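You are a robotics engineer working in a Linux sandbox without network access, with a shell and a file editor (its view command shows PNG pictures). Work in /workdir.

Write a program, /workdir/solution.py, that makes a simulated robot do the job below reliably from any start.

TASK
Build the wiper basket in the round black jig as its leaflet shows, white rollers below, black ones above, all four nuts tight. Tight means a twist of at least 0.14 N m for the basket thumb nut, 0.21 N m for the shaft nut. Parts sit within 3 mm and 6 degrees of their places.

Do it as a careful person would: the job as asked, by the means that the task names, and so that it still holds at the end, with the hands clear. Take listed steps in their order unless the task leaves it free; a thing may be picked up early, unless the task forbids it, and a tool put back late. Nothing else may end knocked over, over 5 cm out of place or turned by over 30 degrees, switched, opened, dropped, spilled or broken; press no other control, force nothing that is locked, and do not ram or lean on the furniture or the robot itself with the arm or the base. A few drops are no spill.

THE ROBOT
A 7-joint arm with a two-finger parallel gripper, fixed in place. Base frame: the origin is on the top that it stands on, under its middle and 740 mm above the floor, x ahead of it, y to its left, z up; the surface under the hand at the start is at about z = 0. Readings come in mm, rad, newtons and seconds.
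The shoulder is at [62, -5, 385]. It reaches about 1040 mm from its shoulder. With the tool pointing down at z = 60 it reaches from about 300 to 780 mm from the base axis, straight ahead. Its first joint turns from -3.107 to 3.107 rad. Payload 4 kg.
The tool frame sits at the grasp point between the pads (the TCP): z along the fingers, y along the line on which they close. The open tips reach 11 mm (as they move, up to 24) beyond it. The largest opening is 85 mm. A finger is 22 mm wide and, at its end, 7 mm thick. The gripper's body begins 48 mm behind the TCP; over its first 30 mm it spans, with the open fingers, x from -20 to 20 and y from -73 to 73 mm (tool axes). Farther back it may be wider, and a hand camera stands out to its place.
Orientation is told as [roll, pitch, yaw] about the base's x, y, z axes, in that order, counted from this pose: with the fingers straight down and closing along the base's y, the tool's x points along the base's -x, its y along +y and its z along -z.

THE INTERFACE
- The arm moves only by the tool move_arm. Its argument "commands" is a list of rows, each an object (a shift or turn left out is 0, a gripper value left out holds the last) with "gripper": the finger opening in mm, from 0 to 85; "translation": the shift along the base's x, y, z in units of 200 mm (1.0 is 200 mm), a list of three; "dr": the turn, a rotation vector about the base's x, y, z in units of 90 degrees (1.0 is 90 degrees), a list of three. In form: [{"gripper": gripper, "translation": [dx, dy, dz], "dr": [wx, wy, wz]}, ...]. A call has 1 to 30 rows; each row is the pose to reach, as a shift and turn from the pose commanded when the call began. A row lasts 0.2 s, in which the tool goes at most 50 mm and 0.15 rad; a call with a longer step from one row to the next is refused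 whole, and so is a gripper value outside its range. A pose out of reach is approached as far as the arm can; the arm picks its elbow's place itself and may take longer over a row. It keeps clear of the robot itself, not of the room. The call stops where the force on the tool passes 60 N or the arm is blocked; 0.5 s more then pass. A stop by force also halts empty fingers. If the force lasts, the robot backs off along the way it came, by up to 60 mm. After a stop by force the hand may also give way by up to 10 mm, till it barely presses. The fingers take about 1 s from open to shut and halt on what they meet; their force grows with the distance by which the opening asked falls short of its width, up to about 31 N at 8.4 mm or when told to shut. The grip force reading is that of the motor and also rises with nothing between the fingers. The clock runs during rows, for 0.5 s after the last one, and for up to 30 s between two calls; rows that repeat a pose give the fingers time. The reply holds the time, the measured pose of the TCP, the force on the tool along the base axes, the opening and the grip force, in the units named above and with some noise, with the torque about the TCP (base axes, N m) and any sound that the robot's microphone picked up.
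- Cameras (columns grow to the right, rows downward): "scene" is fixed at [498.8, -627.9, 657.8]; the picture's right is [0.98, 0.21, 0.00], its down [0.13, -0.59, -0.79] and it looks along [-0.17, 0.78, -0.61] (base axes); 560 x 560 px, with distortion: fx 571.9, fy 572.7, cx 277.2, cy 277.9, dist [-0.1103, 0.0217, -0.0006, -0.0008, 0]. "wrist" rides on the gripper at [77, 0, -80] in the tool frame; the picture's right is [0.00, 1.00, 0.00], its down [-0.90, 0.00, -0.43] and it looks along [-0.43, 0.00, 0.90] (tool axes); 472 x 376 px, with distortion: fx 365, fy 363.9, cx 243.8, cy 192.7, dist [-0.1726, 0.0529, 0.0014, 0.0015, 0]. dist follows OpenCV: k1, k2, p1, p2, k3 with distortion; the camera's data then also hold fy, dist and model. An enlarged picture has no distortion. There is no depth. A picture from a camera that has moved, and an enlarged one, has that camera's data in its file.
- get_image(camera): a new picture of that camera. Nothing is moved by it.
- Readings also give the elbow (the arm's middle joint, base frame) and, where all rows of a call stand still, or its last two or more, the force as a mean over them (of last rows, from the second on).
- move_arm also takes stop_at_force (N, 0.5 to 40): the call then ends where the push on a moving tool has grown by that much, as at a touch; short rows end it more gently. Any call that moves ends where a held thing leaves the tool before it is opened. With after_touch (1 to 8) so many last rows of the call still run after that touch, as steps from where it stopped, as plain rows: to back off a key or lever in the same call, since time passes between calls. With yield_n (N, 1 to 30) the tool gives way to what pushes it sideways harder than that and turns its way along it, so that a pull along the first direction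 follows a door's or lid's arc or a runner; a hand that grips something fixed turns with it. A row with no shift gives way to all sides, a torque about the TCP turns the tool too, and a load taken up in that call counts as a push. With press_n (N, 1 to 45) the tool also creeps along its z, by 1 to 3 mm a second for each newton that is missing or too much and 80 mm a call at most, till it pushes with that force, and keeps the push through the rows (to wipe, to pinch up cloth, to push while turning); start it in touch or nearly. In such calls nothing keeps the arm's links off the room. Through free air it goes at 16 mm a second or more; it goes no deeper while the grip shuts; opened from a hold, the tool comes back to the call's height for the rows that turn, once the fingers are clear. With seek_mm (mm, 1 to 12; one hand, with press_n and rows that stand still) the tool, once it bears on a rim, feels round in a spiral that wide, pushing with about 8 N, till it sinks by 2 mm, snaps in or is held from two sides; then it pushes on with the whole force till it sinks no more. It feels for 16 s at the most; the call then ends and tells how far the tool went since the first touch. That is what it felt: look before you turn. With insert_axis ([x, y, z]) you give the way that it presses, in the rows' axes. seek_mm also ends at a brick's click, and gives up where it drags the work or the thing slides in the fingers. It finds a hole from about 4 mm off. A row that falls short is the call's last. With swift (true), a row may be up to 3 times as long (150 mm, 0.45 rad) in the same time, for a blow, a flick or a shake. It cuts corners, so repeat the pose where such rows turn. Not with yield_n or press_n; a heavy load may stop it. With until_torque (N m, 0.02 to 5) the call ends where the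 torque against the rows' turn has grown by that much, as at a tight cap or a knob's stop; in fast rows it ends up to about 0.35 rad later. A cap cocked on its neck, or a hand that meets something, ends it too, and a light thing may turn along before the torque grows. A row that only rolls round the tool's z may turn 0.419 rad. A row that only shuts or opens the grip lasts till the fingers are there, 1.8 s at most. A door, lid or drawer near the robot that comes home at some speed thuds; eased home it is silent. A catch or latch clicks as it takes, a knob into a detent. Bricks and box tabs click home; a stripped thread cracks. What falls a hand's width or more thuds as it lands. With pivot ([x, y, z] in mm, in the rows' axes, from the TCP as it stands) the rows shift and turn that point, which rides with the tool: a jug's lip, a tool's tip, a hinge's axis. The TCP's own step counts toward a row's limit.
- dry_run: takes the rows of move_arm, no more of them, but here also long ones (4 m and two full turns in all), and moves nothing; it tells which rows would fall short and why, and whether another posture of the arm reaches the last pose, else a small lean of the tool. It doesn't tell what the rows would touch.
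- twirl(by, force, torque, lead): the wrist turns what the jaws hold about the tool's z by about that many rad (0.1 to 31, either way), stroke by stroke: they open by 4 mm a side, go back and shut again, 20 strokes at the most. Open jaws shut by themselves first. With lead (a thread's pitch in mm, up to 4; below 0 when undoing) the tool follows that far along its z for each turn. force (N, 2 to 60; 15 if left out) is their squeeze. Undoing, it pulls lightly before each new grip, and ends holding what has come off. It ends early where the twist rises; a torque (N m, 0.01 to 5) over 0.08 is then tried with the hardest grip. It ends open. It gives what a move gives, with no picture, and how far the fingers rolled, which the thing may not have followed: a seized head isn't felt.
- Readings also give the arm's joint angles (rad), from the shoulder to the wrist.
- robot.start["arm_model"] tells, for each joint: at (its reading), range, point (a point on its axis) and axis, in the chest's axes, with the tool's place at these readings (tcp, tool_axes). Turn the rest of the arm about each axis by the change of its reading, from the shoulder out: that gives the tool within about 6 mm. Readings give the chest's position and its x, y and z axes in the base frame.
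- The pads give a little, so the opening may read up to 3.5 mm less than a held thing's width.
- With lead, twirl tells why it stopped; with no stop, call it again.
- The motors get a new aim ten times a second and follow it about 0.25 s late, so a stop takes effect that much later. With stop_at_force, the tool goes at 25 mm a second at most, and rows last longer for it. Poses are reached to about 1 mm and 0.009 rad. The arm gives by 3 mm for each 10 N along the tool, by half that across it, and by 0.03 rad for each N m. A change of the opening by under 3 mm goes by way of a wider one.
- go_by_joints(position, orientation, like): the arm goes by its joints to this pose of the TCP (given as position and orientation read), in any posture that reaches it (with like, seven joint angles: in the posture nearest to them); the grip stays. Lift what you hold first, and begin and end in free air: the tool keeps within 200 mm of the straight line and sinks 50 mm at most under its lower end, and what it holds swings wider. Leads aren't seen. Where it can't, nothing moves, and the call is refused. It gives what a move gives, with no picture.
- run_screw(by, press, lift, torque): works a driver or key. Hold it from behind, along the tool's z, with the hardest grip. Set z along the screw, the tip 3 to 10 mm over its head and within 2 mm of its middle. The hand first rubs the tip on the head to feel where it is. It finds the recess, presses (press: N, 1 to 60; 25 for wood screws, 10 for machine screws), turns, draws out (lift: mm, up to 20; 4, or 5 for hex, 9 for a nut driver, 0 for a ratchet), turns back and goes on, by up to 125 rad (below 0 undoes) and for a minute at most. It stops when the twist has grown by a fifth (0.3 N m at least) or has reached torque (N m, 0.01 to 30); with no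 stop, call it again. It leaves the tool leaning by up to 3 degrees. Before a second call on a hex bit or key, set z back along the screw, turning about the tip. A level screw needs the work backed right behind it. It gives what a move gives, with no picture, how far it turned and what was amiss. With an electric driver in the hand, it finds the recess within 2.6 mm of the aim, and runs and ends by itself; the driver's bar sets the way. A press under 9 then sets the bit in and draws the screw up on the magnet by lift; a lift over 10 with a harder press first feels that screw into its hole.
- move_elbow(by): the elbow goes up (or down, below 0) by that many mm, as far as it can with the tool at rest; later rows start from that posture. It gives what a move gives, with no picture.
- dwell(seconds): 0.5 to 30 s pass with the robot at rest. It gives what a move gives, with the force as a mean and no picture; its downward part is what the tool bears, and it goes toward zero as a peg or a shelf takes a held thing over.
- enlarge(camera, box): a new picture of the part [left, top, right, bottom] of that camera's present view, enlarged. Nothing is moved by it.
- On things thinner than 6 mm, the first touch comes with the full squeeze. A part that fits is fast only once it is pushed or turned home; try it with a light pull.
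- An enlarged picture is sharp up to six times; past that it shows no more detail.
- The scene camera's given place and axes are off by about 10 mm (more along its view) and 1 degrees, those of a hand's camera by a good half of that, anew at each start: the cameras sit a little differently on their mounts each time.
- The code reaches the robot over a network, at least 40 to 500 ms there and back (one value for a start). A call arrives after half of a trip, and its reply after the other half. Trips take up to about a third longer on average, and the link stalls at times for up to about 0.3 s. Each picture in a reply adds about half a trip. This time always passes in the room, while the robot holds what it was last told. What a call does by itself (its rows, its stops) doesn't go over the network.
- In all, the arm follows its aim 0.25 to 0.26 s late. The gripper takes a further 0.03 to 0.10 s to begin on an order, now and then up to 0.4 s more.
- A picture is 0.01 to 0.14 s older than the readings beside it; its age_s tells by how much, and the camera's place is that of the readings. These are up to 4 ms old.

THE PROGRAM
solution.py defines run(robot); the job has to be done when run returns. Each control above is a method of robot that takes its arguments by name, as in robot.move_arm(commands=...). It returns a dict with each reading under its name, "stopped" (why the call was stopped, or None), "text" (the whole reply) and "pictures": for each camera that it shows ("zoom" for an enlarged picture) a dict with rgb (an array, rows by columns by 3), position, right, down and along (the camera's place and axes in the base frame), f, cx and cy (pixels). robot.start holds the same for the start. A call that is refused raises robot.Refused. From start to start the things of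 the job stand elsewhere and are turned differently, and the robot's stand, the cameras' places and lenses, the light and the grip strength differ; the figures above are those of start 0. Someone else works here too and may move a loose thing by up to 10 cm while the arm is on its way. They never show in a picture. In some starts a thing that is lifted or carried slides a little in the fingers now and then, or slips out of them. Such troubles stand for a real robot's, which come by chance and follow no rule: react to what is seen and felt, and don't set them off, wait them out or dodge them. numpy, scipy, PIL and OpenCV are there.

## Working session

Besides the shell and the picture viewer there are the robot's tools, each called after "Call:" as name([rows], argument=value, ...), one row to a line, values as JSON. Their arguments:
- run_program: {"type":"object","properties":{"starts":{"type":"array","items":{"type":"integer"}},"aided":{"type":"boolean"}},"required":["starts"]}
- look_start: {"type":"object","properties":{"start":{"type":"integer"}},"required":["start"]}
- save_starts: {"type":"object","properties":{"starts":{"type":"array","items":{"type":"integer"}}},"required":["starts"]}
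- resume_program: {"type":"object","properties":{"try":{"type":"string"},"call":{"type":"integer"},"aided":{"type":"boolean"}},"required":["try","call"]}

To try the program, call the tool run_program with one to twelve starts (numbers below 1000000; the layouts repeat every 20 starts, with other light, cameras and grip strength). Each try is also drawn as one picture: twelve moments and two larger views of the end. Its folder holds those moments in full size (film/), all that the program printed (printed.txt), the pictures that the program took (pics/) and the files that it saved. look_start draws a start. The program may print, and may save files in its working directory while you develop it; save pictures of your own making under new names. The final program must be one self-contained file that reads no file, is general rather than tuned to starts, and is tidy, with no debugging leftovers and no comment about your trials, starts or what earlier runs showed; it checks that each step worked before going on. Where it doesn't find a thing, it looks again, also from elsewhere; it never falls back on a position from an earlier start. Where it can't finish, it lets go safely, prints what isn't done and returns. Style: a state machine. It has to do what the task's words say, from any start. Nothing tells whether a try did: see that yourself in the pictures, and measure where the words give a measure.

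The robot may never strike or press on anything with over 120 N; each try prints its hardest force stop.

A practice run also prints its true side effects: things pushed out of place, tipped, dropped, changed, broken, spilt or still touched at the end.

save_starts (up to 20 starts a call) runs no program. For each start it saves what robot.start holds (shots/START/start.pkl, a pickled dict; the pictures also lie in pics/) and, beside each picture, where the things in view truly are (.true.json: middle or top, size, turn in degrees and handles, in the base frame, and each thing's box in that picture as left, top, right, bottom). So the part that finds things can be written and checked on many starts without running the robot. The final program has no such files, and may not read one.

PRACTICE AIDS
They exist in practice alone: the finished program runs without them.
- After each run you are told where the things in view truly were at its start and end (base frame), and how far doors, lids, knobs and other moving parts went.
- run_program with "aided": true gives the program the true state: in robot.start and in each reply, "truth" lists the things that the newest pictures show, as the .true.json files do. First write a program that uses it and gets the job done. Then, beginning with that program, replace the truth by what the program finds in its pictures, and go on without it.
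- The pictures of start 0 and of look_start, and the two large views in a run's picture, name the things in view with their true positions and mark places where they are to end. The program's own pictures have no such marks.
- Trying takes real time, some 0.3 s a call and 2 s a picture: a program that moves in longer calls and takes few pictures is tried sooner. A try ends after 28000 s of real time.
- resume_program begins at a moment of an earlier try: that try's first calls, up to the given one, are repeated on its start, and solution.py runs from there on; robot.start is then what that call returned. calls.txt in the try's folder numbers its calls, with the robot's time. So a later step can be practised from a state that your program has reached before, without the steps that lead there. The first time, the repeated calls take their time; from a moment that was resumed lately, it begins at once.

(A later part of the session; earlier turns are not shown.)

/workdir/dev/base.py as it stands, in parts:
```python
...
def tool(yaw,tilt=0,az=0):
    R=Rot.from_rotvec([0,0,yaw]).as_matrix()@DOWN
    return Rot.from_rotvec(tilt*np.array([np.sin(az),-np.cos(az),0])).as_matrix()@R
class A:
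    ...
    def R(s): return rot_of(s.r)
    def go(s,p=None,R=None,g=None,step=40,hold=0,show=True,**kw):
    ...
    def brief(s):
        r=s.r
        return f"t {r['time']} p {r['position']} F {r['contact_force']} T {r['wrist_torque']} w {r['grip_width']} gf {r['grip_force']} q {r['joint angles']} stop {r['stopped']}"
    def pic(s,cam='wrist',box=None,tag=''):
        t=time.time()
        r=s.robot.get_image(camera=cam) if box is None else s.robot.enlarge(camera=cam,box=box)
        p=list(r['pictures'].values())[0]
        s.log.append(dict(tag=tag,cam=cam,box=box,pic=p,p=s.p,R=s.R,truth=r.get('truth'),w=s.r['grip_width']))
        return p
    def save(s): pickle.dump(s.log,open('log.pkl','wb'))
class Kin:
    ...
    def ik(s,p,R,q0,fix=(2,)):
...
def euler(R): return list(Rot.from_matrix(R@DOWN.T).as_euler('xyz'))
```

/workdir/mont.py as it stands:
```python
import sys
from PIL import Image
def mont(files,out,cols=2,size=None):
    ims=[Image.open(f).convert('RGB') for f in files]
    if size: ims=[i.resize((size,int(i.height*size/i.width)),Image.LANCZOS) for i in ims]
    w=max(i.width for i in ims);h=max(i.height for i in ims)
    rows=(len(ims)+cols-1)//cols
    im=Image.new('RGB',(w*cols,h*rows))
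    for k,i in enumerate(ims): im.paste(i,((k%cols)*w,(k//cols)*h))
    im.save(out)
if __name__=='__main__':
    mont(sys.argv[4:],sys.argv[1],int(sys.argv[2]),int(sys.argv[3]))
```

View /workdir/pics/a.png

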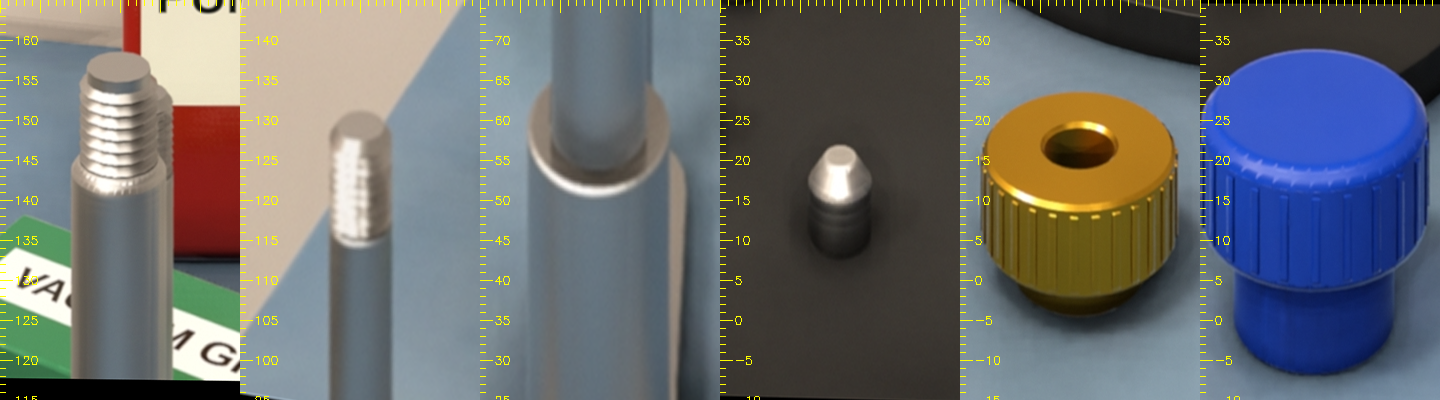

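```bash
cd /workdir; cat > dev/exp1.py <<'E'
CORR=np.array([-3.787,-0.809,-8.203,0.004,0.001,-0.001])
J=np.array([474.6,163.3]); JA=np.radians(75.2)
def u(a): return np.array([np.cos(a),np.sin(a)])
def wrap(a,p=2*np.pi): return (a+p/2)%p-p/2
def az(p): return np.arctan2(p[1],p[0]-60)
def run(robot):
    a=A(robot); k=Kin(robot.start)
    T={}
    for t in robot.start['truth']: T.setdefault(t['name'],[]).append(t)
    p=np.array([490,165,330.]); R=tool(3.5)
    q,e=k.ik(p,R,[0.3,.6,0,1.6,0,1,0])
    a.r=robot.go_by_joints(position=list(p),orientation=euler(R),like=list(q))
    def servo(p,R,tol=.4):
        p=np.array(p,float)
        for i in range(5):
            e=p-a.p; w=Rot.from_matrix(R@a.R.T).as_rotvec()
            if np.hypot(*e[:2])<tol and abs(e[2])<1 and np.linalg.norm(w)<.008: break
            a.go(a.p+.7*e,Rot.from_rotvec(.7*w).as_matrix()@a.R,show=False,hold=1)
        print('  servo',i,e,w)
    def grip(g):
        a.r=robot.move_arm(commands=[dict(gripper=g)]); print('  grip',a.r['grip_width'],a.r['grip_force'],a.r['contact_force'],a.r['stopped'])
    def weigh():
        a.r=robot.dwell(seconds=.5); print('  weigh',a.r['mean force'],a.r['wrist_torque'],a.r['grip_width'])
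    def pick(X,R,g,up=None):
        X=np.array(X,float)
        a.go([*X[:2],max(a.p[2],215)],R,g=g,show=False); a.go(X+[0,0,45],R,show=False); a.go(X+[0,0,8],R,show=False); servo(X+[0,0,8],R); a.go(X,R,show=False)
        print('  at',a.p-X); grip(0); off=(X-a.p)@a.R
        a.go([*X[:2],up or 225],R,show=False); weigh(); a.pic(tag='held'); return off
    def down(X,R,z0,z1,f=8):
        a.go([*X[:2],a.p[2]],R,show=False); a.go([*X[:2],z0],R,show=False); servo([*X[:2],z0],R); a.pic(tag='over')
        a.go([*X[:2],z1],R,step=5,stop_at_force=f); weigh()
    def leave(g):
        grip(g); a.go(a.p*[1,1,0]+[0,0,235],show=False); r=a.pic(tag='done')
        print('  truth',[(t['name'][:7],t['centre'],t['tilt']) for t in a.log[-1]['truth'] if np.hypot(*(t['centre'][:2]-J))<70])
    def yawfor(p,d,per=np.pi): return az(p)+np.pi+wrap(d-az(p)-np.pi,per)
    print('CAGE')
    S=np.array([764.4,262.2,140]); CA=np.radians(82.3); R=tool(az(S)+np.pi,.3,az(S))
    a.go(S+[0,0,60],R,g=40,show=False)
    pick(S,R,40,up=230)
    R2=Rot.from_rotvec([0,0,JA-CA]).as_matrix()@R
    down(J,R2,140+21,140+6); leave(40)
    rods=[J+48*u(JA+i*2*np.pi/3) for i in range(3)]
    def rollers(name,zb,zrel):
        for t,rod,i in zip(T[name],rods,range(3)):
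            print(name,t['centre']); top=t['foot_top_z'][1]; c=t['centre']
            y=az(c)+np.pi
            tilt=-.15 if np.hypot(c[0]-60,c[1])<260 else 0
            pick([c[0],c[1],top+8],tool(y,tilt,az(c)),42)
            d=JA+i*2*np.pi/3+np.pi; y2=az(J)+np.pi+np.clip(wrap(d-az(J)-np.pi),-1.7,1.7)
            down(rod,tool(y2,tilt,y2-np.pi),136+58+4,zrel+58); leave(34)
    def spider(t,zrel):
        print('SPIDER'); d=np.radians(t['yaw']+90); c=np.array(t['centre'][:2])-12*u(d)
        y=yawfor(c,d,2*np.pi/3); pick([*c,6.5+24],tool(y),42)
        y2=yawfor(J,JA,2*np.pi/3)
        down(J,tool(y2),163+30.5+4,136+30.5+4); servo([*J,136+30.5+4],tool(y2)); a.pic(tag='rods')
        a.go([*J,zrel+30.5],tool(y2),step=5,stop_at_force=8); weigh(); leave(34)
    rollers('white wiper roller',13,35)
    spider(T['steel spider'][0],8+56+25)
    c=T['spacer tube'][0]['centre']; pick([c[0],c[1],39+6],tool(az(c)+np.pi),42)
    down(J,tool(yawfor(J,JA,np.pi/3)),163+45+4,81+45-2); leave(32)
    rollers('black wiper roller',69,67)
    spider(T['steel spider'][1],118)
    a.save()
    c=T['basket thumb nut'][0]['centre']; pick([c[0],c[1],28],tool(az(c)+np.pi),42)
    a.go([*rods[0],225],tool(az(J)+np.pi),show=False); a.go([*rods[0],136+28+4]);servo([*rods[0],136+28+4],tool(az(J)+np.pi))
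    a.save()
E
cat dev/base.py dev/cam.py dev/exp1.py > solution.py
```

```text
(no output)
```

Call:
run_program(starts=[19], aided=true)

```text
start 19: the program ran to its end; ended at 346 s after 265 calls; force stops 0; side effects: wb nut0 is still touched; picture: runs/006_start19/film.png
truly, at the start (base frame, mm): rod cage middle [774.0, 254.0, 77.0], turned -128.0 degrees; steel spider middle [520.0, 356.0, 9.0], turned -146.0 degrees; steel spider middle [685.0, 150.0, 9.0], turned -126.0 degrees; white wiper roller middle [346.0, 16.0, 25.0], turned -90.0 degrees; white wiper roller middle [380.0, 51.0, 25.0], turned 138.0 degrees; white wiper roller middle [463.0, -60.0, 33.0], turned 27.0 degrees; black wiper roller middle [258.0, -128.0, 25.0], turned 75.0 degrees; black wiper roller middle [559.0, 244.0, 25.0], turned -52.0 degrees; black wiper roller middle [333.0, -148.0, 25.0], turned 148.0 degrees; spacer tube middle [437.0, -137.0, 19.0], turned 40.0 degrees; spreader dish middle [550.0, 45.0, 7.0], turned -65.0 degrees; basket thumb nut middle [589.0, 299.0, 8.0], turned -46.0 degrees; basket thumb nut middle [440.0, 275.0, 8.0], turned 123.0 degrees; basket thumb nut middle [219.0, 109.0, 8.0], turned -139.0 degrees; shaft nut middle [395.0, 216.0, 13.0], turned -130.0 degrees; wiper basket leaflet middle [698.0, -95.0, 133.0], turned -136.0 degrees
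truly, at the end (base frame, mm): rod cage middle [483.0, 154.0, 85.0], turned -135.0 degrees; steel spider middle [483.0, 155.0, 73.0], turned -135.0 degrees; steel spider middle [483.0, 155.0, 129.0], turned -135.0 degrees; white wiper roller middle [486.0, 209.0, 38.0], turned -31.0 degrees; white wiper roller middle [428.0, 151.0, 38.0], turned -108.0 degrees; white wiper roller middle [509.0, 129.0, 38.0], turned -6.0 degrees; black wiper roller middle [329.0, 38.0, 12.0], turned 90.0 degrees; black wiper roller middle [508.0, 129.0, 94.0], turned 131.0 degrees; spacer tube middle [475.0, 163.0, 101.0], turned 75.0 degrees; spreader dish middle [550.0, 45.0, 7.0], turned -65.0 degrees; basket thumb nut middle [487.0, 210.0, 147.0], turned -54.0 degrees; basket thumb nut middle [440.0, 275.0, 8.0], turned 123.0 degrees; basket thumb nut middle [219.0, 109.0, 8.0], turned -139.0 degrees; shaft nut middle [395.0, 216.0, 13.0], turned -130.0 degrees; roller peg stand middle [399.0, -67.0, 11.0], turned -135.0 degrees; wiper basket leaflet middle [698.0, -95.0, 133.0], turned -136.0 degrees
06, 0.01, -0.53] [-0.03, 0.01, -0.01] 23.9
  servo 1 [0.359 0.078 0.4  ] [-0.     0.003  0.002]
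go [508.7 129.5 125. ] n 15 real 10.8 t 283.8 p [508.1, 128.9, 127.3] F [-1.5, 1.3, 0.7] T [0.02, 0.05, -0.02] w 23.9 gf 36.0 q [0.415, 0.749, 0.209, 1.791, -0.243, 0.625, -0.846] stop stopped in row 15: the force on the tool changed by as much as was asked; the commanded pose now lies on the row's line, as far along as the tool got rerr [-0.     0.003  0.002]
  weigh [-1.35, 1.78, 0.53] [0.06, 0.01, 0.0] 23.9
  grip 33.4 0.1 [0.5, 0.2, -0.3] None
  truth [('rod cag', [483.0, 154.0, 85.0], 0), ('steel s', [482.0, 154.0, 73.0], 0), ('white w', [486.0, 209.0, 38.0], 0), ('white w', [428.0, 150.0, 38.0], 0), ('white w', [509.0, 129.0, 38.0], 0), ('black w', [428.0, 150.0, 94.0], 0), ('black w', [508.0, 128.0, 94.0], 0), ('spacer ', [475.0, 162.0, 101.0], 0)]
SPIDER
  servo 3 [ 0.292 -0.047 -0.2  ] [ 0.003  0.    -0.004]
  at [ 0.708 -0.453 -0.4  ]
  grip 24.1 35.8 [-0.1, -0.5, 0.9] None
  weigh [0.3, -0.11, -1.46] [0.0, 0.01, 0.02] 24.1
  servo 4 [-0.2 -0.5 -0.2] [ 0.004  0.003 -0.001]
go [474.6 163.3 170.5] n 6 real 3.9 t 314.1 p [474.4, 163.0, 169.6] F [2.3, -0.8, -0.4] T [-0.04, -0.05, 0.0] w 24.1 gf 36.0 q [0.36, 0.634, -0.019, 1.829, 0.021, 0.682, -0.124] stop None rerr [ 0.003 -0.002 -0.002]
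  weigh [2.3, -0.7, -0.77] [0.0, -0.09, 0.02] 24.1
  servo 2 [ 0.1  0.1 -0.1] [-0.004  0.001 -0.001]
go [474.6 163.3 148.5] n 5 real 5.7 t 319.3 p [475.1, 163.4, 150.0] F [-1.3, -0.3, 3.0] T [0.02, 0.01, -0.01] w 24.1 gf 35.9 q [0.363, 0.674, -0.017, 1.84, 0.021, 0.632, -0.126] stop None rerr [ 0.003 -0.003 -0.002]
  weigh [-0.04, -0.43, 2.38] [0.0, 0.0, -0.01] 24.1
  grip 34.4 0.0 [0.1, -0.2, 0.5] None
  truth [('rod cag', [483.0, 154.0, 85.0], 0), ('steel s', [483.0, 155.0, 73.0], 0), ('steel s', [483.0, 155.0, 129.0], 0), ('white w', [486.0, 209.0, 38.0], 0), ('white w', [428.0, 151.0, 38.0], 0), ('white w', [509.0, 129.0, 38.0], 0), ('black w', [428.0, 150.0, 94.0], 0), ('black w', [508.0, 129.0, 94.0], 0), ('spacer ', [475.0, 163.0, 101.0], 0)]
  servo 4 [ 1.2 -0.1  0.6] [0.005 0.001 0.005]
  at [-0.2 -0.3  0.5]
  grip 23.0 36.1 [-0.7, 1.7, 0.0] None
  weigh [0.01, 0.09, -0.28] [0.03, 0.0, -0.03] 23.0
go [486.9 209.7 168. ] n 2 real 1.7 t 342.5 p [487.4, 210.5, 167.0] F [-0.4, 0.7, 0.2] T [0.02, 0.04, 0.0] w 23.0 gf 36.0 q [0.422, 0.686, -0.051, 1.726, 0.047, 0.728, -0.122] stop None rerr [ 0.003 -0.003 -0.002]
  servo 3 [-0.039  0.008  0.1  ] [-0.003  0.001  0.002]
```

```bash
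cd /workdir; cut -c1-330 runs/006_start19/printed.txt | sed 's/ q \[[^]]*\]//'
```

```text
CAGE
  servo 4 [-0.3  0.5 -0.4] [0.001 0.005 0.004]
  at [ 0.2 -0.1  1. ]
  grip 11.6 35.9 [0.7, -1.0, -0.5] None
  weigh [0.0, -0.01, -4.44] [0.0, -0.01, -0.03] 11.6
  servo 4 [ 0.   0.2 -0.1] [-0.002 -0.     0.001]
go [474.6 163.3 146. ] n 4 real 2.1 t 33.1 p [474.8, 163.8, 149.1] F [-0.9, 0.8, -2.8] T [0.0, 0.04, -0.03] w 11.6 gf 35.6 stop stopped in row 4: the force on the tool changed by as much as was asked; the commanded pose now lies on the row's line, as far along as the tool got 
  weigh [-0.57, 0.09, -2.93] [-0.03, 0.04, -0.03] 11.6
  grip 40.6 0.0 [-0.3, 0.2, -0.5] None
  truth [('rod cag', [482.0, 155.0, 85.0], 0)]
white wiper roller [346.0, 16.0, 25.0]
  servo 4 [-0.4  0.8  0.1] [ 0.    -0.002  0.001]
  at [-1.5 -0.4  0. ]
  grip 23.8 35.2 [0.0, 0.7, -0.1] None
  weigh [-0.16, 0.16, -0.29] [0.01, -0.02, 0.02] 23.8
  servo 4 [ 0.061  0.008 -0.3  ] [-0.002  0.003 -0.   ]
go [486.9 209.7  93. ] n 22 real 7.4 t 65.2 p [487.3, 209.3, 93.0] F [-0.8, -0.6, -1.0] T [-0.01, 0.06, -0.02] w 23.8 gf 35.9 stop None rerr [-0.001 -0.002 -0.   ]
  weigh [-1.94, -1.72, -0.97] [-0.02, 0.01, -0.01] 23.8
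  grip 33.6 0.1 [-0.1, 0.7, 0.5] None
  truth [('rod cag', [483.0, 155.0, 85.0], 0), ('white w', [488.0, 210.0, 38.0], 0)]
white wiper roller [380.0, 51.0, 25.0]
  servo 2 [ 0.1 -0.1 -0.5] [-0.002 -0.002 -0.001]
  at [-0.7  0.   0. ]
  grip 23.9 35.8 [0.7, 1.0, 0.3] None
  weigh [-0.11, 0.13, -0.83] [0.0, -0.03, 0.01] 23.9
  servo 1 [ 0.079 -0.285 -0.1  ] [-0.001 -0.004  0.004]
go [428.3 150.7  93. ] n 22 real 4.7 t 91.8 p [427.9, 150.7, 138.0] F [-1.4, -0.1, 1.1] T [0.01, -0.05, -0.01] w 23.9 gf 36.0 stop stopped in row 14: the force on the tool changed by as much as was asked; the commanded pose now lies on the row's line, as far along as the tool 
  weigh [-1.18, -0.64, 0.29] [0.06, -0.11, -0.06] 23.9
  grip 33.8 0.1 [-0.8, -2.5, 1.7] None
  truth [('rod cag', [482.0, 154.0, 85.0], 0), ('white w', [486.0, 209.0, 38.0], 0), ('white w', [427.0, 152.0, 38.0], 0)]
white wiper roller [463.0, -60.0, 33.0]
  servo 4 [ 0.3 -0.8  0.7] [-0.    -0.002 -0.001]
  at [-0.1 -0.1  0.7]
  grip 23.5 35.6 [0.9, 0.2, 0.2] None
  weigh [-0.06, 0.24, -0.17] [0.01, 0.02, 0.01] 23.5
  servo 4 [-0.241 -0.022 -0.3  ] [ 0.001 -0.001 -0.003]
go [508.7 129.5  93. ] n 22 real 8.1 t 124.4 p [509.2, 129.0, 92.2] F [0.3, -0.2, -1.2] T [-0.01, -0.01, 0.03] w 23.5 gf 35.5 stop None rerr [-0.008 -0.001  0.006]
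  weigh [-0.41, 0.05, -0.33] [-0.01, -0.03, -0.03] 23.5
  grip 33.6 0.0 [1.3, 1.0, -0.7] None
  truth [('rod cag', [483.0, 154.0, 85.0], 0), ('white w', [486.0, 209.0, 38.0], 0), ('white w', [428.0, 150.0, 38.0], 0), ('white w', [509.0, 129.0, 38.0], 0)]
SPIDER
  servo 1 [-0.21  -0.152  0.8  ] [0. 0. 0.]
  at [ 0.21  -0.648  0.7  ]
  grip 23.9 36.3 [0.5, 0.4, 1.0] None
  weigh [-0.06, 0.06, -1.37] [0.02, 0.01, -0.01] 23.9
  servo 3 [ 0.3  0.1 -0.2] [ 0.  0. -0.]
go [474.6 163.3 170.5] n 6 real 3.6 t 148.9 p [473.8, 163.1, 169.9] F [-0.2, -0.2, -0.3] T [0.0, 0.01, -0.01] w 23.9 gf 35.9 stop None rerr [ 0.  0. -0.]
  weigh [0.28, -0.11, -1.35] [0.0, 0.0, 0.04] 23.9
  servo 4 [-0.4 -0.4 -0.7] [ 0.001 -0.002 -0.   ]
go [474.6 163.3 119.5] n 11 real 7.5 t 158.3 p [474.7, 163.0, 118.5] F [-2.4, 1.0, -0.8] T [0.06, 0.11, 0.08] w 23.9 gf 36.1 stop None rerr [-0.001 -0.003 -0.003]
  weigh [-2.8, 0.86, -1.04] [0.05, 0.1, 0.08] 23.9
  grip 34.3 0.0 [-0.1, 0.0, -0.7] None
  truth [('rod cag', [483.0, 155.0, 85.0], 0), ('steel s', [482.0, 155.0, 73.0], 0), ('white w', [487.0, 210.0, 38.0], 0), ('white w', [428.0, 152.0, 38.0], 0), ('white w', [509.0, 129.0, 38.0], 0)]
  servo 4 [ 0.4 -0.7 -0.3] [ 0.     0.    -0.005]
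  at [0.  0.9 0.2]
  grip 22.1 35.8 [0.6, 0.0, 0.1] None
  weigh [-0.03, 0.18, -0.51] [-0.01, 0.01, -0.01] 22.1
  servo 1 [-0.1 -0.3  0.1] [ 0.002 -0.001  0.001]
go [474.6 163.3 124. ] n 18 real 11.4 t 189.0 p [474.1, 162.7, 126.2] F [-3.9, 0.2, 1.0] T [-0.01, 0.11, 0.02] w 22.1 gf 35.8 stop stopped in row 18: the force on the tool changed by as much as was asked; the commanded pose now lies on the row's line, as far along as the tool g
  weigh [-3.16, 0.35, 1.36] [0.01, 0.07, -0.04] 22.1
  grip 31.7 0.0 [-1.0, 0.1, -0.1] None
  truth [('rod cag', [483.0, 155.0, 85.0], 0), ('steel s', [482.0, 155.0, 73.0], 0), ('white w', [487.0, 210.0, 38.0], 0), ('white w', [428.0, 152.0, 38.0], 0), ('white w', [509.0, 129.0, 38.0], 0), ('spacer ', [475.0, 163.0, 101.0], 0)]
black wiper roller [258.0, -128.0, 25.0]
  servo 4 [-0.3 -0.2  0.3] [0.009 0.004 0.005]
  at [ 0.6  1.4 -0.2]
  grip 23.1 35.8 [-0.6, 0.0, -0.1] None
  weigh [0.05, 0.02, -0.2] [-0.01, 0.03, 0.0] 23.1
  servo 3 [0.261 0.008 0.1  ] [ 0.002  0.007 -0.003]
go [486.9 209.7 125. ] n 15 real 4.3 t 219.9 p [486.4, 210.2, 159.9] F [-0.1, -0.6, 1.9] T [0.01, 0.03, -0.02] w 0.0 gf 19.6 stop stopped in row 10: the force on the tool changed by as much as was asked; the commanded pose now lies on the row's line, as far along as the tool got 
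  weigh [-0.05, -0.14, 0.52] [0.0, -0.01, 0.0] 0.0
  grip 33.8 0.0 [0.2, -0.4, -0.3] None
  truth [('rod cag', [483.0, 155.0, 85.0], 0), ('steel s', [482.0, 155.0, 73.0], 0), ('white w', [487.0, 210.0, 38.0], 0), ('white w', [428.0, 152.0, 38.0], 0), ('white w', [509.0, 129.0, 38.0], 0), ('spacer ', [475.0, 163.0, 101.0], 0)]
black wiper roller [559.0, 244.0, 25.0]
  servo 4 [-0.4 -0.4 -0.6] [-0.002 -0.004 -0.004]
  at [ 0.2 -0.1 -1.6]
  grip 23.2 35.8 [0.4, 0.2, 0.4] None
  weigh [0.02, -0.11, -0.56] [0.03, 0.02, -0.01] 23.2
  servo 4 [0.179 0.315 0.1  ] [ 0.008 -0.    -0.001]
go [428.3 150.7 125. ] n 15 real 10.3 t 251.8 p [427.4, 149.6, 137.4] F [-0.6, -1.3, 0.9] T [0.06, -0.06, -0.02] w 23.2 gf 35.8 stop stopped in row 15: the force on the tool changed by as much as was asked; the commanded pose now lies on the row's line, as far along as the too
  weigh [-1.05, -2.1, 0.34] [0.08, -0.09, -0.05] 23.2
  grip 33.9 0.0 [-1.9, -1.9, 1.7] None
  truth [('rod cag', [482.0, 155.0, 85.0], 0), ('steel s', [482.0, 155.0, 73.0], 1), ('white w', [486.0, 210.0, 38.0], 0), ('white w', [428.0, 152.0, 38.0], 0), ('white w', [508.0, 129.0, 38.0], 0), ('black w', [427.0, 151.0, 94.0], 1), ('spacer ', [474.0, 163.0, 101.0], 1)]
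black wiper roller [333.0, -148.0, 25.0]
  servo 4 [-0.1 -0.4  0.3] [ 0.002 -0.001  0.002]
  at [-1.3  0.3  1.4]
  grip 23.9 36.0 [-0.5, -0.3, -0.3] None
  weigh [-0.06, 0.01, -0.53] [-0.03, 0.01, -0.01] 23.9
  servo 1 [0.359 0.078 0.4  ] [-0.     0.003  0.002]
go [508.7 129.5 125. ] n 15 real 10.8 t 283.8 p [508.1, 128.9, 127.3] F [-1.5, 1.3, 0.7] T [0.02, 0.05, -0.02] w 23.9 gf 36.0 stop stopped in row 15: the force on the tool changed by as much as was asked; the commanded pose now lies on the row's line, as far along as the tool
  weigh [-1.35, 1.78, 0.53] [0.06, 0.01, 0.0] 23.9
  grip 33.4 0.1 [0.5, 0.2, -0.3] None
  truth [('rod cag', [483.0, 154.0, 85.0], 0), ('steel s', [482.0, 154.0, 73.0], 0), ('white w', [486.0, 209.0, 38.0], 0), ('white w', [428.0, 150.0, 38.0], 0), ('white w', [509.0, 129.0, 38.0], 0), ('black w', [428.0, 150.0, 94.0], 0), ('black w', [508.0, 128.0, 94.0], 0), ('spacer ', [475.0, 162.0, 101.0], 0)]
SPIDER
  servo 3 [ 0.292 -0.047 -0.2  ] [ 0.003  0.    -0.004]
  at [ 0.708 -0.453 -0.4  ]
  grip 24.1 35.8 [-0.1, -0.5, 0.9] None
  weigh [0.3, -0.11, -1.46] [0.0, 0.01, 0.02] 24.1
  servo 4 [-0.2 -0.5 -0.2] [ 0.004  0.003 -0.001]
go [474.6 163.3 170.5] n 6 real 3.9 t 314.1 p [474.4, 163.0, 169.6] F [2.3, -0.8, -0.4] T [-0.04, -0.05, 0.0] w 24.1 gf 36.0 stop None rerr [ 0.003 -0.002 -0.002]
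  weigh [2.3, -0.7, -0.77] [0.0, -0.09, 0.02] 24.1
  servo 2 [ 0.1  0.1 -0.1] [-0.004  0.001 -0.001]
go [474.6 163.3 148.5] n 5 real 5.7 t 319.3 p [475.1, 163.4, 150.0] F [-1.3, -0.3, 3.0] T [0.02, 0.01, -0.01] w 24.1 gf 35.9 stop None rerr [ 0.003 -0.003 -0.002]
  weigh [-0.04, -0.43, 2.38] [0.0, 0.0, -0.01] 24.1
  grip 34.4 0.0 [0.1, -0.2, 0.5] None
  truth [('rod cag', [483.0, 154.0, 85.0], 0), ('steel s', [483.0, 155.0, 73.0], 0), ('steel s', [483.0, 155.0, 129.0], 0), ('white w', [486.0, 209.0, 38.0], 0), ('white w', [428.0, 151.0, 38.0], 0), ('white w', [509.0, 129.0, 38.0], 0), ('black w', [428.0, 150.0, 94.0], 0), ('black w', [508.0, 129.0, 94.0], 0), ('spacer ', [475
  servo 4 [ 1.2 -0.1  0.6] [0.005 0.001 0.005]
  at [-0.2 -0.3  0.5]
  grip 23.0 36.1 [-0.7, 1.7, 0.0] None
  weigh [0.01, 0.09, -0.28] [0.03, 0.0, -0.03] 23.0
go [486.9 209.7 168. ] n 2 real 1.7 t 342.5 p [487.4, 210.5, 167.0] F [-0.4, 0.7, 0.2] T [0.02, 0.04, 0.0] w 23.0 gf 36.0 stop None rerr [ 0.003 -0.003 -0.002]
  servo 3 [-0.039  0.008  0.1  ] [-0.003  0.001  0.002]
```

```bash
cd /workdir; cat > dev/exp2.py <<'E'
def run(robot):
    a=A(robot)
    print(a.brief())
    a.pic(box=[140,150,360,376])
    a.go(a.p-[0,0,8],step=2,stop_at_force=5)
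    a.r=robot.dwell(seconds=.5); print(a.brief(),a.r['mean force'])
    a.pic(box=[140,150,360,376])
    for by in [3,6.3,31,31,10]:
        t=time.time()
        a.r=robot.twirl(by=by,lead=1.25,torque=0.25)
        print(by,'real',time.time()-t,a.r['text'],[k for k in a.r])
        a.pic(box=[140,150,360,376]); print([(t['name'],t['centre'],t['yaw'],t['tilt']) for t in a.log[-1]['truth'] if 'thumb' in t['name']])
        if a.r['stopped']: break
E
cat dev/base.py dev/cam.py dev/exp2.py > solution.py; tail -3 runs/006_start19/calls.txt
```

```text
263 343.6 s move_arm
264 344.6 s move_arm
265 345.6 s move_arm
```

Call:
resume_program(try="006_start19", call=265, aided=true)

```text
start 19: the program ran to its end; ended at 338 s after 6 calls; force stops 0; side effects: none; picture: runs/007_start19/film.png
truly, at the start (base frame, mm): rod cage middle [774.0, 254.0, 77.0], turned -128.0 degrees; steel spider middle [520.0, 356.0, 9.0], turned -146.0 degrees; steel spider middle [685.0, 150.0, 9.0], turned -126.0 degrees; white wiper roller middle [346.0, 16.0, 25.0], turned -90.0 degrees; white wiper roller middle [380.0, 51.0, 25.0], turned 138.0 degrees; white wiper roller middle [463.0, -60.0, 33.0], turned 27.0 degrees; black wiper roller middle [258.0, -128.0, 25.0], turned 75.0 degrees; black wiper roller middle [559.0, 244.0, 25.0], turned -52.0 degrees; black wiper roller middle [333.0, -148.0, 25.0], turned 148.0 degrees; spacer tube middle [437.0, -137.0, 19.0], turned 40.0 degrees; spreader dish middle [550.0, 45.0, 7.0], turned -65.0 degrees; basket thumb nut middle [589.0, 299.0, 8.0], turned -46.0 degrees; basket thumb nut middle [440.0, 275.0, 8.0], turned 123.0 degrees; basket thumb nut middle [219.0, 109.0, 8.0], turned -139.0 degrees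; shaft nut middle [395.0, 216.0, 13.0], turned -130.0 degrees; wiper basket leaflet middle [698.0, -95.0, 133.0], turned -136.0 degrees
truly, at the end (base frame, mm): rod cage middle [482.0, 155.0, 85.0], turned -135.0 degrees; steel spider middle [482.0, 155.0, 73.0], turned -135.0 degrees; steel spider middle [685.0, 150.0, 9.0], turned -126.0 degrees; white wiper roller middle [487.0, 209.0, 38.0], turned -24.0 degrees; white wiper roller middle [428.0, 150.0, 38.0], turned -98.0 degrees; white wiper roller middle [509.0, 129.0, 38.0], turned -5.0 degrees; black wiper roller middle [559.0, 244.0, 25.0], turned -52.0 degrees; spacer tube middle [437.0, -137.0, 19.0], turned 40.0 degrees; spreader dish middle [550.0, 45.0, 7.0], turned -65.0 degrees; basket thumb nut middle [589.0, 299.0, 8.0], turned -46.0 degrees; basket thumb nut middle [440.0, 275.0, 8.0], turned 123.0 degrees; basket thumb nut middle [219.0, 109.0, 8.0], turned -139.0 degrees; shaft nut middle [395.0, 216.0, 13.0], turned -130.0 degrees; vacuum grease carton middle [870.0, 177.0, 18.0], turned -155.0 degrees; wiper basket leaflet middle [698.0, -95.0, 133.0], turned -136.0 degrees
t 332.2 p [538.0, 285.1, 177.2] F [0.8, -0.1, 0.0] T [0.01, 0.0, 0.01] w 0.1 gf 18.2 q [0.572, 0.81, 0.005, 1.405, 0.07, 0.927, 0.185] stop None
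go [538.  285.1 169.2] n 4 real 1.3 t 333.9 p [538.4, 285.4, 169.5] F [0.8, -0.1, -0.9] T [0.01, -0.02, 0.0] w 0.1 gf 18.5 q [0.572, 0.822, 0.005, 1.408, 0.072, 0.911, 0.183] stop None rerr [0. 0. 0.]
t 335.0 p [538.3, 285.4, 169.8] F [-0.6, 0.5, -0.5] T [0.03, 0.0, 0.01] w 0.1 gf 19.0 q [0.572, 0.822, 0.005, 1.41, 0.072, 0.911, 0.183] stop None [-0.12, -0.09, 0.03]
3 real 1.9838755130767822 time: 337.4
position: [538.3, 285.4, 169.7]
orientation: [0.059, -0.012, -2.346]
contact_force: [0.2, 0.5, -0.2]
mean force: [0.01, -0.1, -0.01]
wrist_torque: [0.01, 0.03, -0.03]
grip_width: 0.1
grip_force: 18.4
joint angles: [0.572, 0.822, 0.005, 1.41, 0.072, 0.911, 0.183]
elbow: [321.2, 159.8, 671.8]
chest position: [0.3, 0.0, 384.7]
chest axes: [[1.0, 0.0, 0.0], [0.0, 1.0, 0.0], [0.0, 0.0, 1.0]]
fingers rolled: 0.0
strokes: 0
stopped: the jaws are shut, and hold nothing ['stopped', 'text', 'time', 'position', 'orientation', 'contact_force', 'mean force', 'wrist_torque', 'grip_width', 'grip_force', 'joint angles', 'elbow', 'chest position', 'chest axes', 'fingers rolled', 'strokes', 'truth', 'pictures']
[('basket thumb nut', [589.0, 299.0, 8.0], -46.0, 0), ('basket thumb nut', [440.0, 275.0, 8.0], 123.0, 0), ('basket thumb nut', [219.0, 109.0, 8.0], -139.0, 0)]
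```

```bash
cd /workdir; ls runs; grep -v -e chest -e elbow runs/007*/printed.txt | cut -c1-330
```

```text
002_start19
003_start19
004_start19
005_start19
006_start19
007_start19
t 332.2 p [538.0, 285.1, 177.2] F [0.8, -0.1, 0.0] T [0.01, 0.0, 0.01] w 0.1 gf 18.2 q [0.572, 0.81, 0.005, 1.405, 0.07, 0.927, 0.185] stop None
go [538.  285.1 169.2] n 4 real 1.3 t 333.9 p [538.4, 285.4, 169.5] F [0.8, -0.1, -0.9] T [0.01, -0.02, 0.0] w 0.1 gf 18.5 q [0.572, 0.822, 0.005, 1.408, 0.072, 0.911, 0.183] stop None rerr [0. 0. 0.]
t 335.0 p [538.3, 285.4, 169.8] F [-0.6, 0.5, -0.5] T [0.03, 0.0, 0.01] w 0.1 gf 19.0 q [0.572, 0.822, 0.005, 1.41, 0.072, 0.911, 0.183] stop None [-0.12, -0.09, 0.03]
3 real 1.9838755130767822 time: 337.4
position: [538.3, 285.4, 169.7]
orientation: [0.059, -0.012, -2.346]
contact_force: [0.2, 0.5, -0.2]
mean force: [0.01, -0.1, -0.01]
wrist_torque: [0.01, 0.03, -0.03]
grip_width: 0.1
grip_force: 18.4
joint angles: [0.572, 0.822, 0.005, 1.41, 0.072, 0.911, 0.183]
fingers rolled: 0.0
strokes: 0
[('basket thumb nut', [589.0, 299.0, 8.0], -46.0, 0), ('basket thumb nut', [440.0, 275.0, 8.0], 123.0, 0), ('basket thumb nut', [219.0, 109.0, 8.0], -139.0, 0)]
```

```bash
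cd /workdir; python3 - <<'E'
s=open('dev/exp1.py').read()
s=s[:s.index("    rollers('white")]+'''
    def nut(c,X,ztop,off,lead,tq,name):
        pick([c[0],c[1],off],tool(az(c)+np.pi),42); R=tool(az(J)+np.pi)
        a.go([*X,225],R,show=False); a.go([*X,ztop+off+4]);servo([*X,ztop+off+4],R)
        a.pic(box=[140,150,360,376])
        a.go(a.p-[0,0,10],step=2,stop_at_force=5); weigh()
        a.pic(box=[140,150,360,376])
        for by in [3,6.3,31,31,10]:
            t=time.time()
            a.r=robot.twirl(by=by,lead=lead,torque=tq)
            print('TW',by,'real',time.time()-t,a.brief(),a.r['orientation'],a.r['fingers rolled'],a.r['strokes'],a.r['text'].split('strokes')[-1])
            a.pic(box=[140,150,360,376]); print([(t['name'],t['centre'],t['yaw'],t['tilt']) for t in a.log[-1]['truth'] if name in t['name'] and t['centre'][2]>50])
            if a.r['stopped']: break
        leave(36)
    nut(T['basket thumb nut'][0]['centre'],rods[0],136,28,1.25,.2,'thumb')
    nut(T['shaft nut'][0]['centre'],J,163,37,1.5,.3,'shaft')
    a.save()
'''
open('dev/exp2.py','w').write(s)
E
cat dev/base.py dev/cam.py dev/exp2.py > solution.py
```

```text
(no output)
```

Call:
run_program(starts=[19], aided=true)

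```text
start 19: the program ran to its end; ended at 444 s after 85 calls; force stops 0; side effects: none; picture: runs/008_start19/film.png
truly, at the start (base frame, mm): rod cage middle [774.0, 254.0, 77.0], turned -128.0 degrees; steel spider middle [520.0, 356.0, 9.0], turned -146.0 degrees; steel spider middle [685.0, 150.0, 9.0], turned -126.0 degrees; white wiper roller middle [346.0, 16.0, 25.0], turned -90.0 degrees; white wiper roller middle [380.0, 51.0, 25.0], turned 138.0 degrees; white wiper roller middle [463.0, -60.0, 33.0], turned 27.0 degrees; black wiper roller middle [258.0, -128.0, 25.0], turned 75.0 degrees; black wiper roller middle [559.0, 244.0, 25.0], turned -52.0 degrees; black wiper roller middle [333.0, -148.0, 25.0], turned 148.0 degrees; spacer tube middle [437.0, -137.0, 19.0], turned 40.0 degrees; spreader dish middle [550.0, 45.0, 7.0], turned -65.0 degrees; basket thumb nut middle [589.0, 299.0, 8.0], turned -46.0 degrees; basket thumb nut middle [440.0, 275.0, 8.0], turned 123.0 degrees; basket thumb nut middle [219.0, 109.0, 8.0], turned -139.0 degrees; shaft nut middle [395.0, 216.0, 13.0], turned -130.0 degrees; wiper basket leaflet middle [698.0, -95.0, 133.0], turned -136.0 degrees
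truly, at the end (base frame, mm): rod cage middle [482.0, 155.0, 85.0], turned -134.0 degrees; steel spider middle [520.0, 356.0, 9.0], turned -146.0 degrees; steel spider middle [685.0, 150.0, 9.0], turned -126.0 degrees; white wiper roller middle [346.0, 16.0, 25.0], turned -90.0 degrees; white wiper roller middle [380.0, 51.0, 25.0], turned 138.0 degrees; white wiper roller middle [463.0, -60.0, 33.0], turned 27.0 degrees; black wiper roller middle [258.0, -128.0, 25.0], turned 75.0 degrees; black wiper roller middle [559.0, 244.0, 25.0], turned -52.0 degrees; spacer tube middle [437.0, -137.0, 19.0], turned 40.0 degrees; spreader dish middle [550.0, 45.0, 7.0], turned -65.0 degrees; basket thumb nut middle [485.0, 209.0, 134.0], turned -51.0 degrees; basket thumb nut middle [440.0, 275.0, 8.0], turned 123.0 degrees; basket thumb nut middle [219.0, 109.0, 8.0], turned -139.0 degrees; shaft nut middle [474.0, 163.0, 164.0], turned -141.0 degrees; roller peg stand middle [400.0, -67.0, 11.0], turned -135.0 degrees; wiper basket leaflet middle [698.0, -95.0, 133.0], turned -136.0 degrees
, 0.752, -1.709] stop the twist at the wrist rose to the torque asked for [-0.005, -0.011, 1.454] 11.903 6 : 6
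stopped: the twist at the wrist rose to the torque asked for
[('basket thumb nut', [486.0, 209.0, 134.0], -52.0, 0)]
  grip 35.3 0.0 [-0.1, 1.0, -0.4] None
  truth [('rod cag', [482.0, 155.0, 85.0], 0), ('basket ', [486.0, 209.0, 134.0], 0)]
  servo 4 [-0.7 -0.7  0.6] [ 0.    -0.004  0.004]
  at [-0.6  0.2 -0.5]
  grip 27.9 35.8 [0.6, 0.9, 0.5] None
  weigh [0.17, 0.13, -0.12] [-0.01, 0.02, -0.05] 27.9
go [474.6 163.3 204. ] n 1 real 1.3 t 255.9 p [474.9, 163.0, 205.0] F [0.7, 0.8, -0.4] T [-0.02, -0.01, 0.01] w 27.9 gf 35.8 q [0.4, 0.565, 0.037, 1.805, -0.023, 0.768, 0.017] stop None rerr [ 0.001  0.003 -0.001]
  servo 1 [-0.2  0.3  0.1] [-0.001 -0.004 -0.003]
go [474.8 163.  193.9] n 5 real 2.7 t 259.1 p [474.9, 163.0, 197.3] F [-0.3, 0.0, -0.1] T [0.04, 0.01, -0.01] w 27.9 gf 36.3 q [0.391, 0.583, 0.03, 1.805, -0.026, 0.757, 0.031] stop stopped in row 5: the force on the tool changed by as much as was asked; the commanded pose now lies on the row's line, as far along as the tool got rerr [0. 0. 0.]
  weigh [-1.14, -0.45, 0.49] [0.0, 0.02, 0.02] 27.9
TW 3 real 14.56958556175232 t 269.3 p [474.8, 162.4, 196.2] F [0.5, -0.3, 0.0] T [0.01, -0.02, 0.0] w 41.0 gf 0.1 q [0.883, 0.686, 0.787, 1.833, -0.618, 0.885, -2.423] stop None [0.0, -0.002, 0.522] 3.002 2 : 2
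[('shaft nut', [474.0, 162.0, 173.0], 45.0, 0)]
TW 6.3 real 39.24176621437073 t 301.4 p [473.1, 162.0, 195.2] F [0.0, -0.1, 0.4] T [0.03, 0.0, 0.01] w 41.0 gf 0.0 q [0.869, 0.679, 0.766, 1.84, -0.613, 0.874, -2.443] stop None [0.007, -0.002, 0.503] 6.301 3 : 3
[('shaft nut', [474.0, 163.0, 171.0], 44.0, 0)]
TW 31 real 75.90590810775757 t 361.4 p [473.3, 163.3, 193.2] F [-0.6, -0.1, 0.8] T [0.02, -0.02, 0.02] w 41.0 gf 0.1 q [0.983, 0.75, 0.942, 1.84, -0.73, 0.941, -3.047] stop None [-0.014, -0.007, -0.196] 13.265 5 : 5
[('shaft nut', [474.0, 163.0, 168.0], 4.0, 0)]
TW 31 real 95.81149482727051 t 441.7 p [473.9, 163.8, 191.1] F [-1.2, 0.7, 0.2] T [0.02, -0.02, -0.03] w 41.0 gf 0.0 q [0.777, 0.644, 0.593, 1.833, -0.471, 0.81, -1.789] stop the twist at the wrist rose to the torque asked for [-0.005, 0.007, 1.297] 15.149 7 : 7
stopped: the twist at the wrist rose to the torque asked for
[('shaft nut', [474.0, 163.0, 164.0], -141.0, 0)]
  grip 36.4 0.0 [0.2, 0.1, -0.3] None
  truth [('rod cag', [482.0, 155.0, 85.0], 0), ('basket ', [485.0, 209.0, 134.0], 0), ('shaft n', [474.0, 163.0, 164.0], 0)]
```

```bash
cd /workdir; cut -c1-530 runs/008_start19/printed.txt | sed 's/ q \[[^]]*\]//'; f=(runs/008_start19/pics/*zoom.png); python3 mont.py pics/a.png 5 380 ${f[@]}
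```

```text
CAGE
  servo 1 [0.1 0.  0.6] [ 0.    -0.    -0.001]
  at [ 1.4 -0.4  1.4]
  grip 11.4 36.1 [-0.4, 0.3, 0.3] None
  weigh [-0.02, -0.09, -4.45] [0.01, 0.02, -0.02] 11.4
  servo 1 [-0.2  0.   0.1] [ 0.003  0.001 -0.002]
go [474.6 163.3 146. ] n 3 real 1.4 t 28.4 p [474.8, 163.6, 158.6] F [-0.2, -0.3, -2.4] T [0.02, 0.02, -0.02] w 11.4 gf 36.4 stop stopped in row 3: the force on the tool changed by as much as was asked; the commanded pose now lies on the row's line, as far along as the tool got rerr [ 0.001  0.002 -0.003]
  weigh [-0.2, -0.17, -2.71] [-0.02, 0.05, -0.01] 11.4
  grip 40.9 0.3 [0.3, -0.4, -0.2] None
  truth [('rod cag', [482.0, 155.0, 85.0], 0)]
  servo 4 [-0.1  0.4  1. ] [-0.006 -0.003 -0.004]
  at [0.4 0.8 0.2]
  grip 23.3 35.4 [-1.2, -0.4, 0.0] None
  weigh [0.07, -0.13, -0.47] [0.02, -0.05, 0.01] 23.3
go [486.9 209.7 168. ] n 2 real 2.6 t 50.4 p [485.6, 210.6, 167.3] F [0.2, 0.0, 0.3] T [0.03, 0.0, 0.03] w 23.3 gf 36.0 stop None rerr [ 0.001 -0.003 -0.001]
  servo 4 [0.361 0.108 0.3  ] [-0.001 -0.004 -0.003]
go [486.5 209.6 157.7] n 5 real 3.0 t 56.9 p [486.7, 210.3, 161.3] F [-0.5, 0.6, -0.8] T [-0.06, -0.07, -0.01] w 23.3 gf 35.8 stop stopped in row 5: the force on the tool changed by as much as was asked; the commanded pose now lies on the row's line, as far along as the tool got rerr [ 0.002  0.002 -0.   ]
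  weigh [-0.1, 0.23, 0.26] [-0.07, -0.02, 0.01] 23.3
TW 3 real 13.857006311416626 t 67.2 p [485.2, 209.4, 160.6] F [-0.3, 0.5, -0.2] T [0.04, -0.02, 0.0] w 35.3 gf 0.0 stop None [0.002, -0.004, 0.522] 3.002 2 : 2
[('basket thumb nut', [486.0, 210.0, 140.0], 135.0, 0)]
TW 6.3 real 34.84464764595032 t 99.1 p [483.9, 209.4, 158.9] F [-0.8, 0.6, -0.6] T [0.02, -0.06, 0.02] w 35.3 gf 0.0 stop None [0.007, -0.002, 0.506] 6.301 3 : 3
[('basket thumb nut', [486.0, 210.0, 139.0], 134.0, 0)]
TW 31 real 72.7076210975647 t 170.2 p [486.3, 209.3, 156.4] F [-0.3, -0.1, -1.0] T [0.02, -0.01, 0.02] w 35.3 gf 0.0 stop None [0.003, -0.007, -0.03] 16.232 6 : 6
[('basket thumb nut', [486.0, 209.0, 136.0], -77.0, 0)]
TW 31 real 78.91468334197998 t 234.4 p [486.4, 208.5, 154.6] F [-0.2, -0.7, -0.1] T [0.02, -0.01, 0.01] w 35.3 gf 0.2 stop the twist at the wrist rose to the torque asked for [-0.005, -0.011, 1.454] 11.903 6 : 6
stopped: the twist at the wrist rose to the torque asked for
[('basket thumb nut', [486.0, 209.0, 134.0], -52.0, 0)]
  grip 35.3 0.0 [-0.1, 1.0, -0.4] None
  truth [('rod cag', [482.0, 155.0, 85.0], 0), ('basket ', [486.0, 209.0, 134.0], 0)]
  servo 4 [-0.7 -0.7  0.6] [ 0.    -0.004  0.004]
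  at [-0.6  0.2 -0.5]
  grip 27.9 35.8 [0.6, 0.9, 0.5] None
  weigh [0.17, 0.13, -0.12] [-0.01, 0.02, -0.05] 27.9
go [474.6 163.3 204. ] n 1 real 1.3 t 255.9 p [474.9, 163.0, 205.0] F [0.7, 0.8, -0.4] T [-0.02, -0.01, 0.01] w 27.9 gf 35.8 stop None rerr [ 0.001  0.003 -0.001]
  servo 1 [-0.2  0.3  0.1] [-0.001 -0.004 -0.003]
go [474.8 163.  193.9] n 5 real 2.7 t 259.1 p [474.9, 163.0, 197.3] F [-0.3, 0.0, -0.1] T [0.04, 0.01, -0.01] w 27.9 gf 36.3 stop stopped in row 5: the force on the tool changed by as much as was asked; the commanded pose now lies on the row's line, as far along as the tool got rerr [0. 0. 0.]
  weigh [-1.14, -0.45, 0.49] [0.0, 0.02, 0.02] 27.9
TW 3 real 14.56958556175232 t 269.3 p [474.8, 162.4, 196.2] F [0.5, -0.3, 0.0] T [0.01, -0.02, 0.0] w 41.0 gf 0.1 stop None [0.0, -0.002, 0.522] 3.002 2 : 2
[('shaft nut', [474.0, 162.0, 173.0], 45.0, 0)]
TW 6.3 real 39.24176621437073 t 301.4 p [473.1, 162.0, 195.2] F [0.0, -0.1, 0.4] T [0.03, 0.0, 0.01] w 41.0 gf 0.0 stop None [0.007, -0.002, 0.503] 6.301 3 : 3
[('shaft nut', [474.0, 163.0, 171.0], 44.0, 0)]
TW 31 real 75.90590810775757 t 361.4 p [473.3, 163.3, 193.2] F [-0.6, -0.1, 0.8] T [0.02, -0.02, 0.02] w 41.0 gf 0.1 stop None [-0.014, -0.007, -0.196] 13.265 5 : 5
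[('shaft nut', [474.0, 163.0, 168.0], 4.0, 0)]
TW 31 real 95.81149482727051 t 441.7 p [473.9, 163.8, 191.1] F [-1.2, 0.7, 0.2] T [0.02, -0.02, -0.03] w 41.0 gf 0.0 stop the twist at the wrist rose to the torque asked for [-0.005, 0.007, 1.297] 15.149 7 : 7
stopped: the twist at the wrist rose to the torque asked for
[('shaft nut', [474.0, 163.0, 164.0], -141.0, 0)]
  grip 36.4 0.0 [0.2, 0.1, -0.3] None
  truth [('rod cag', [482.0, 155.0, 85.0], 0), ('basket ', [485.0, 209.0, 134.0], 0), ('shaft n', [474.0, 163.0, 164.0], 0)]
```

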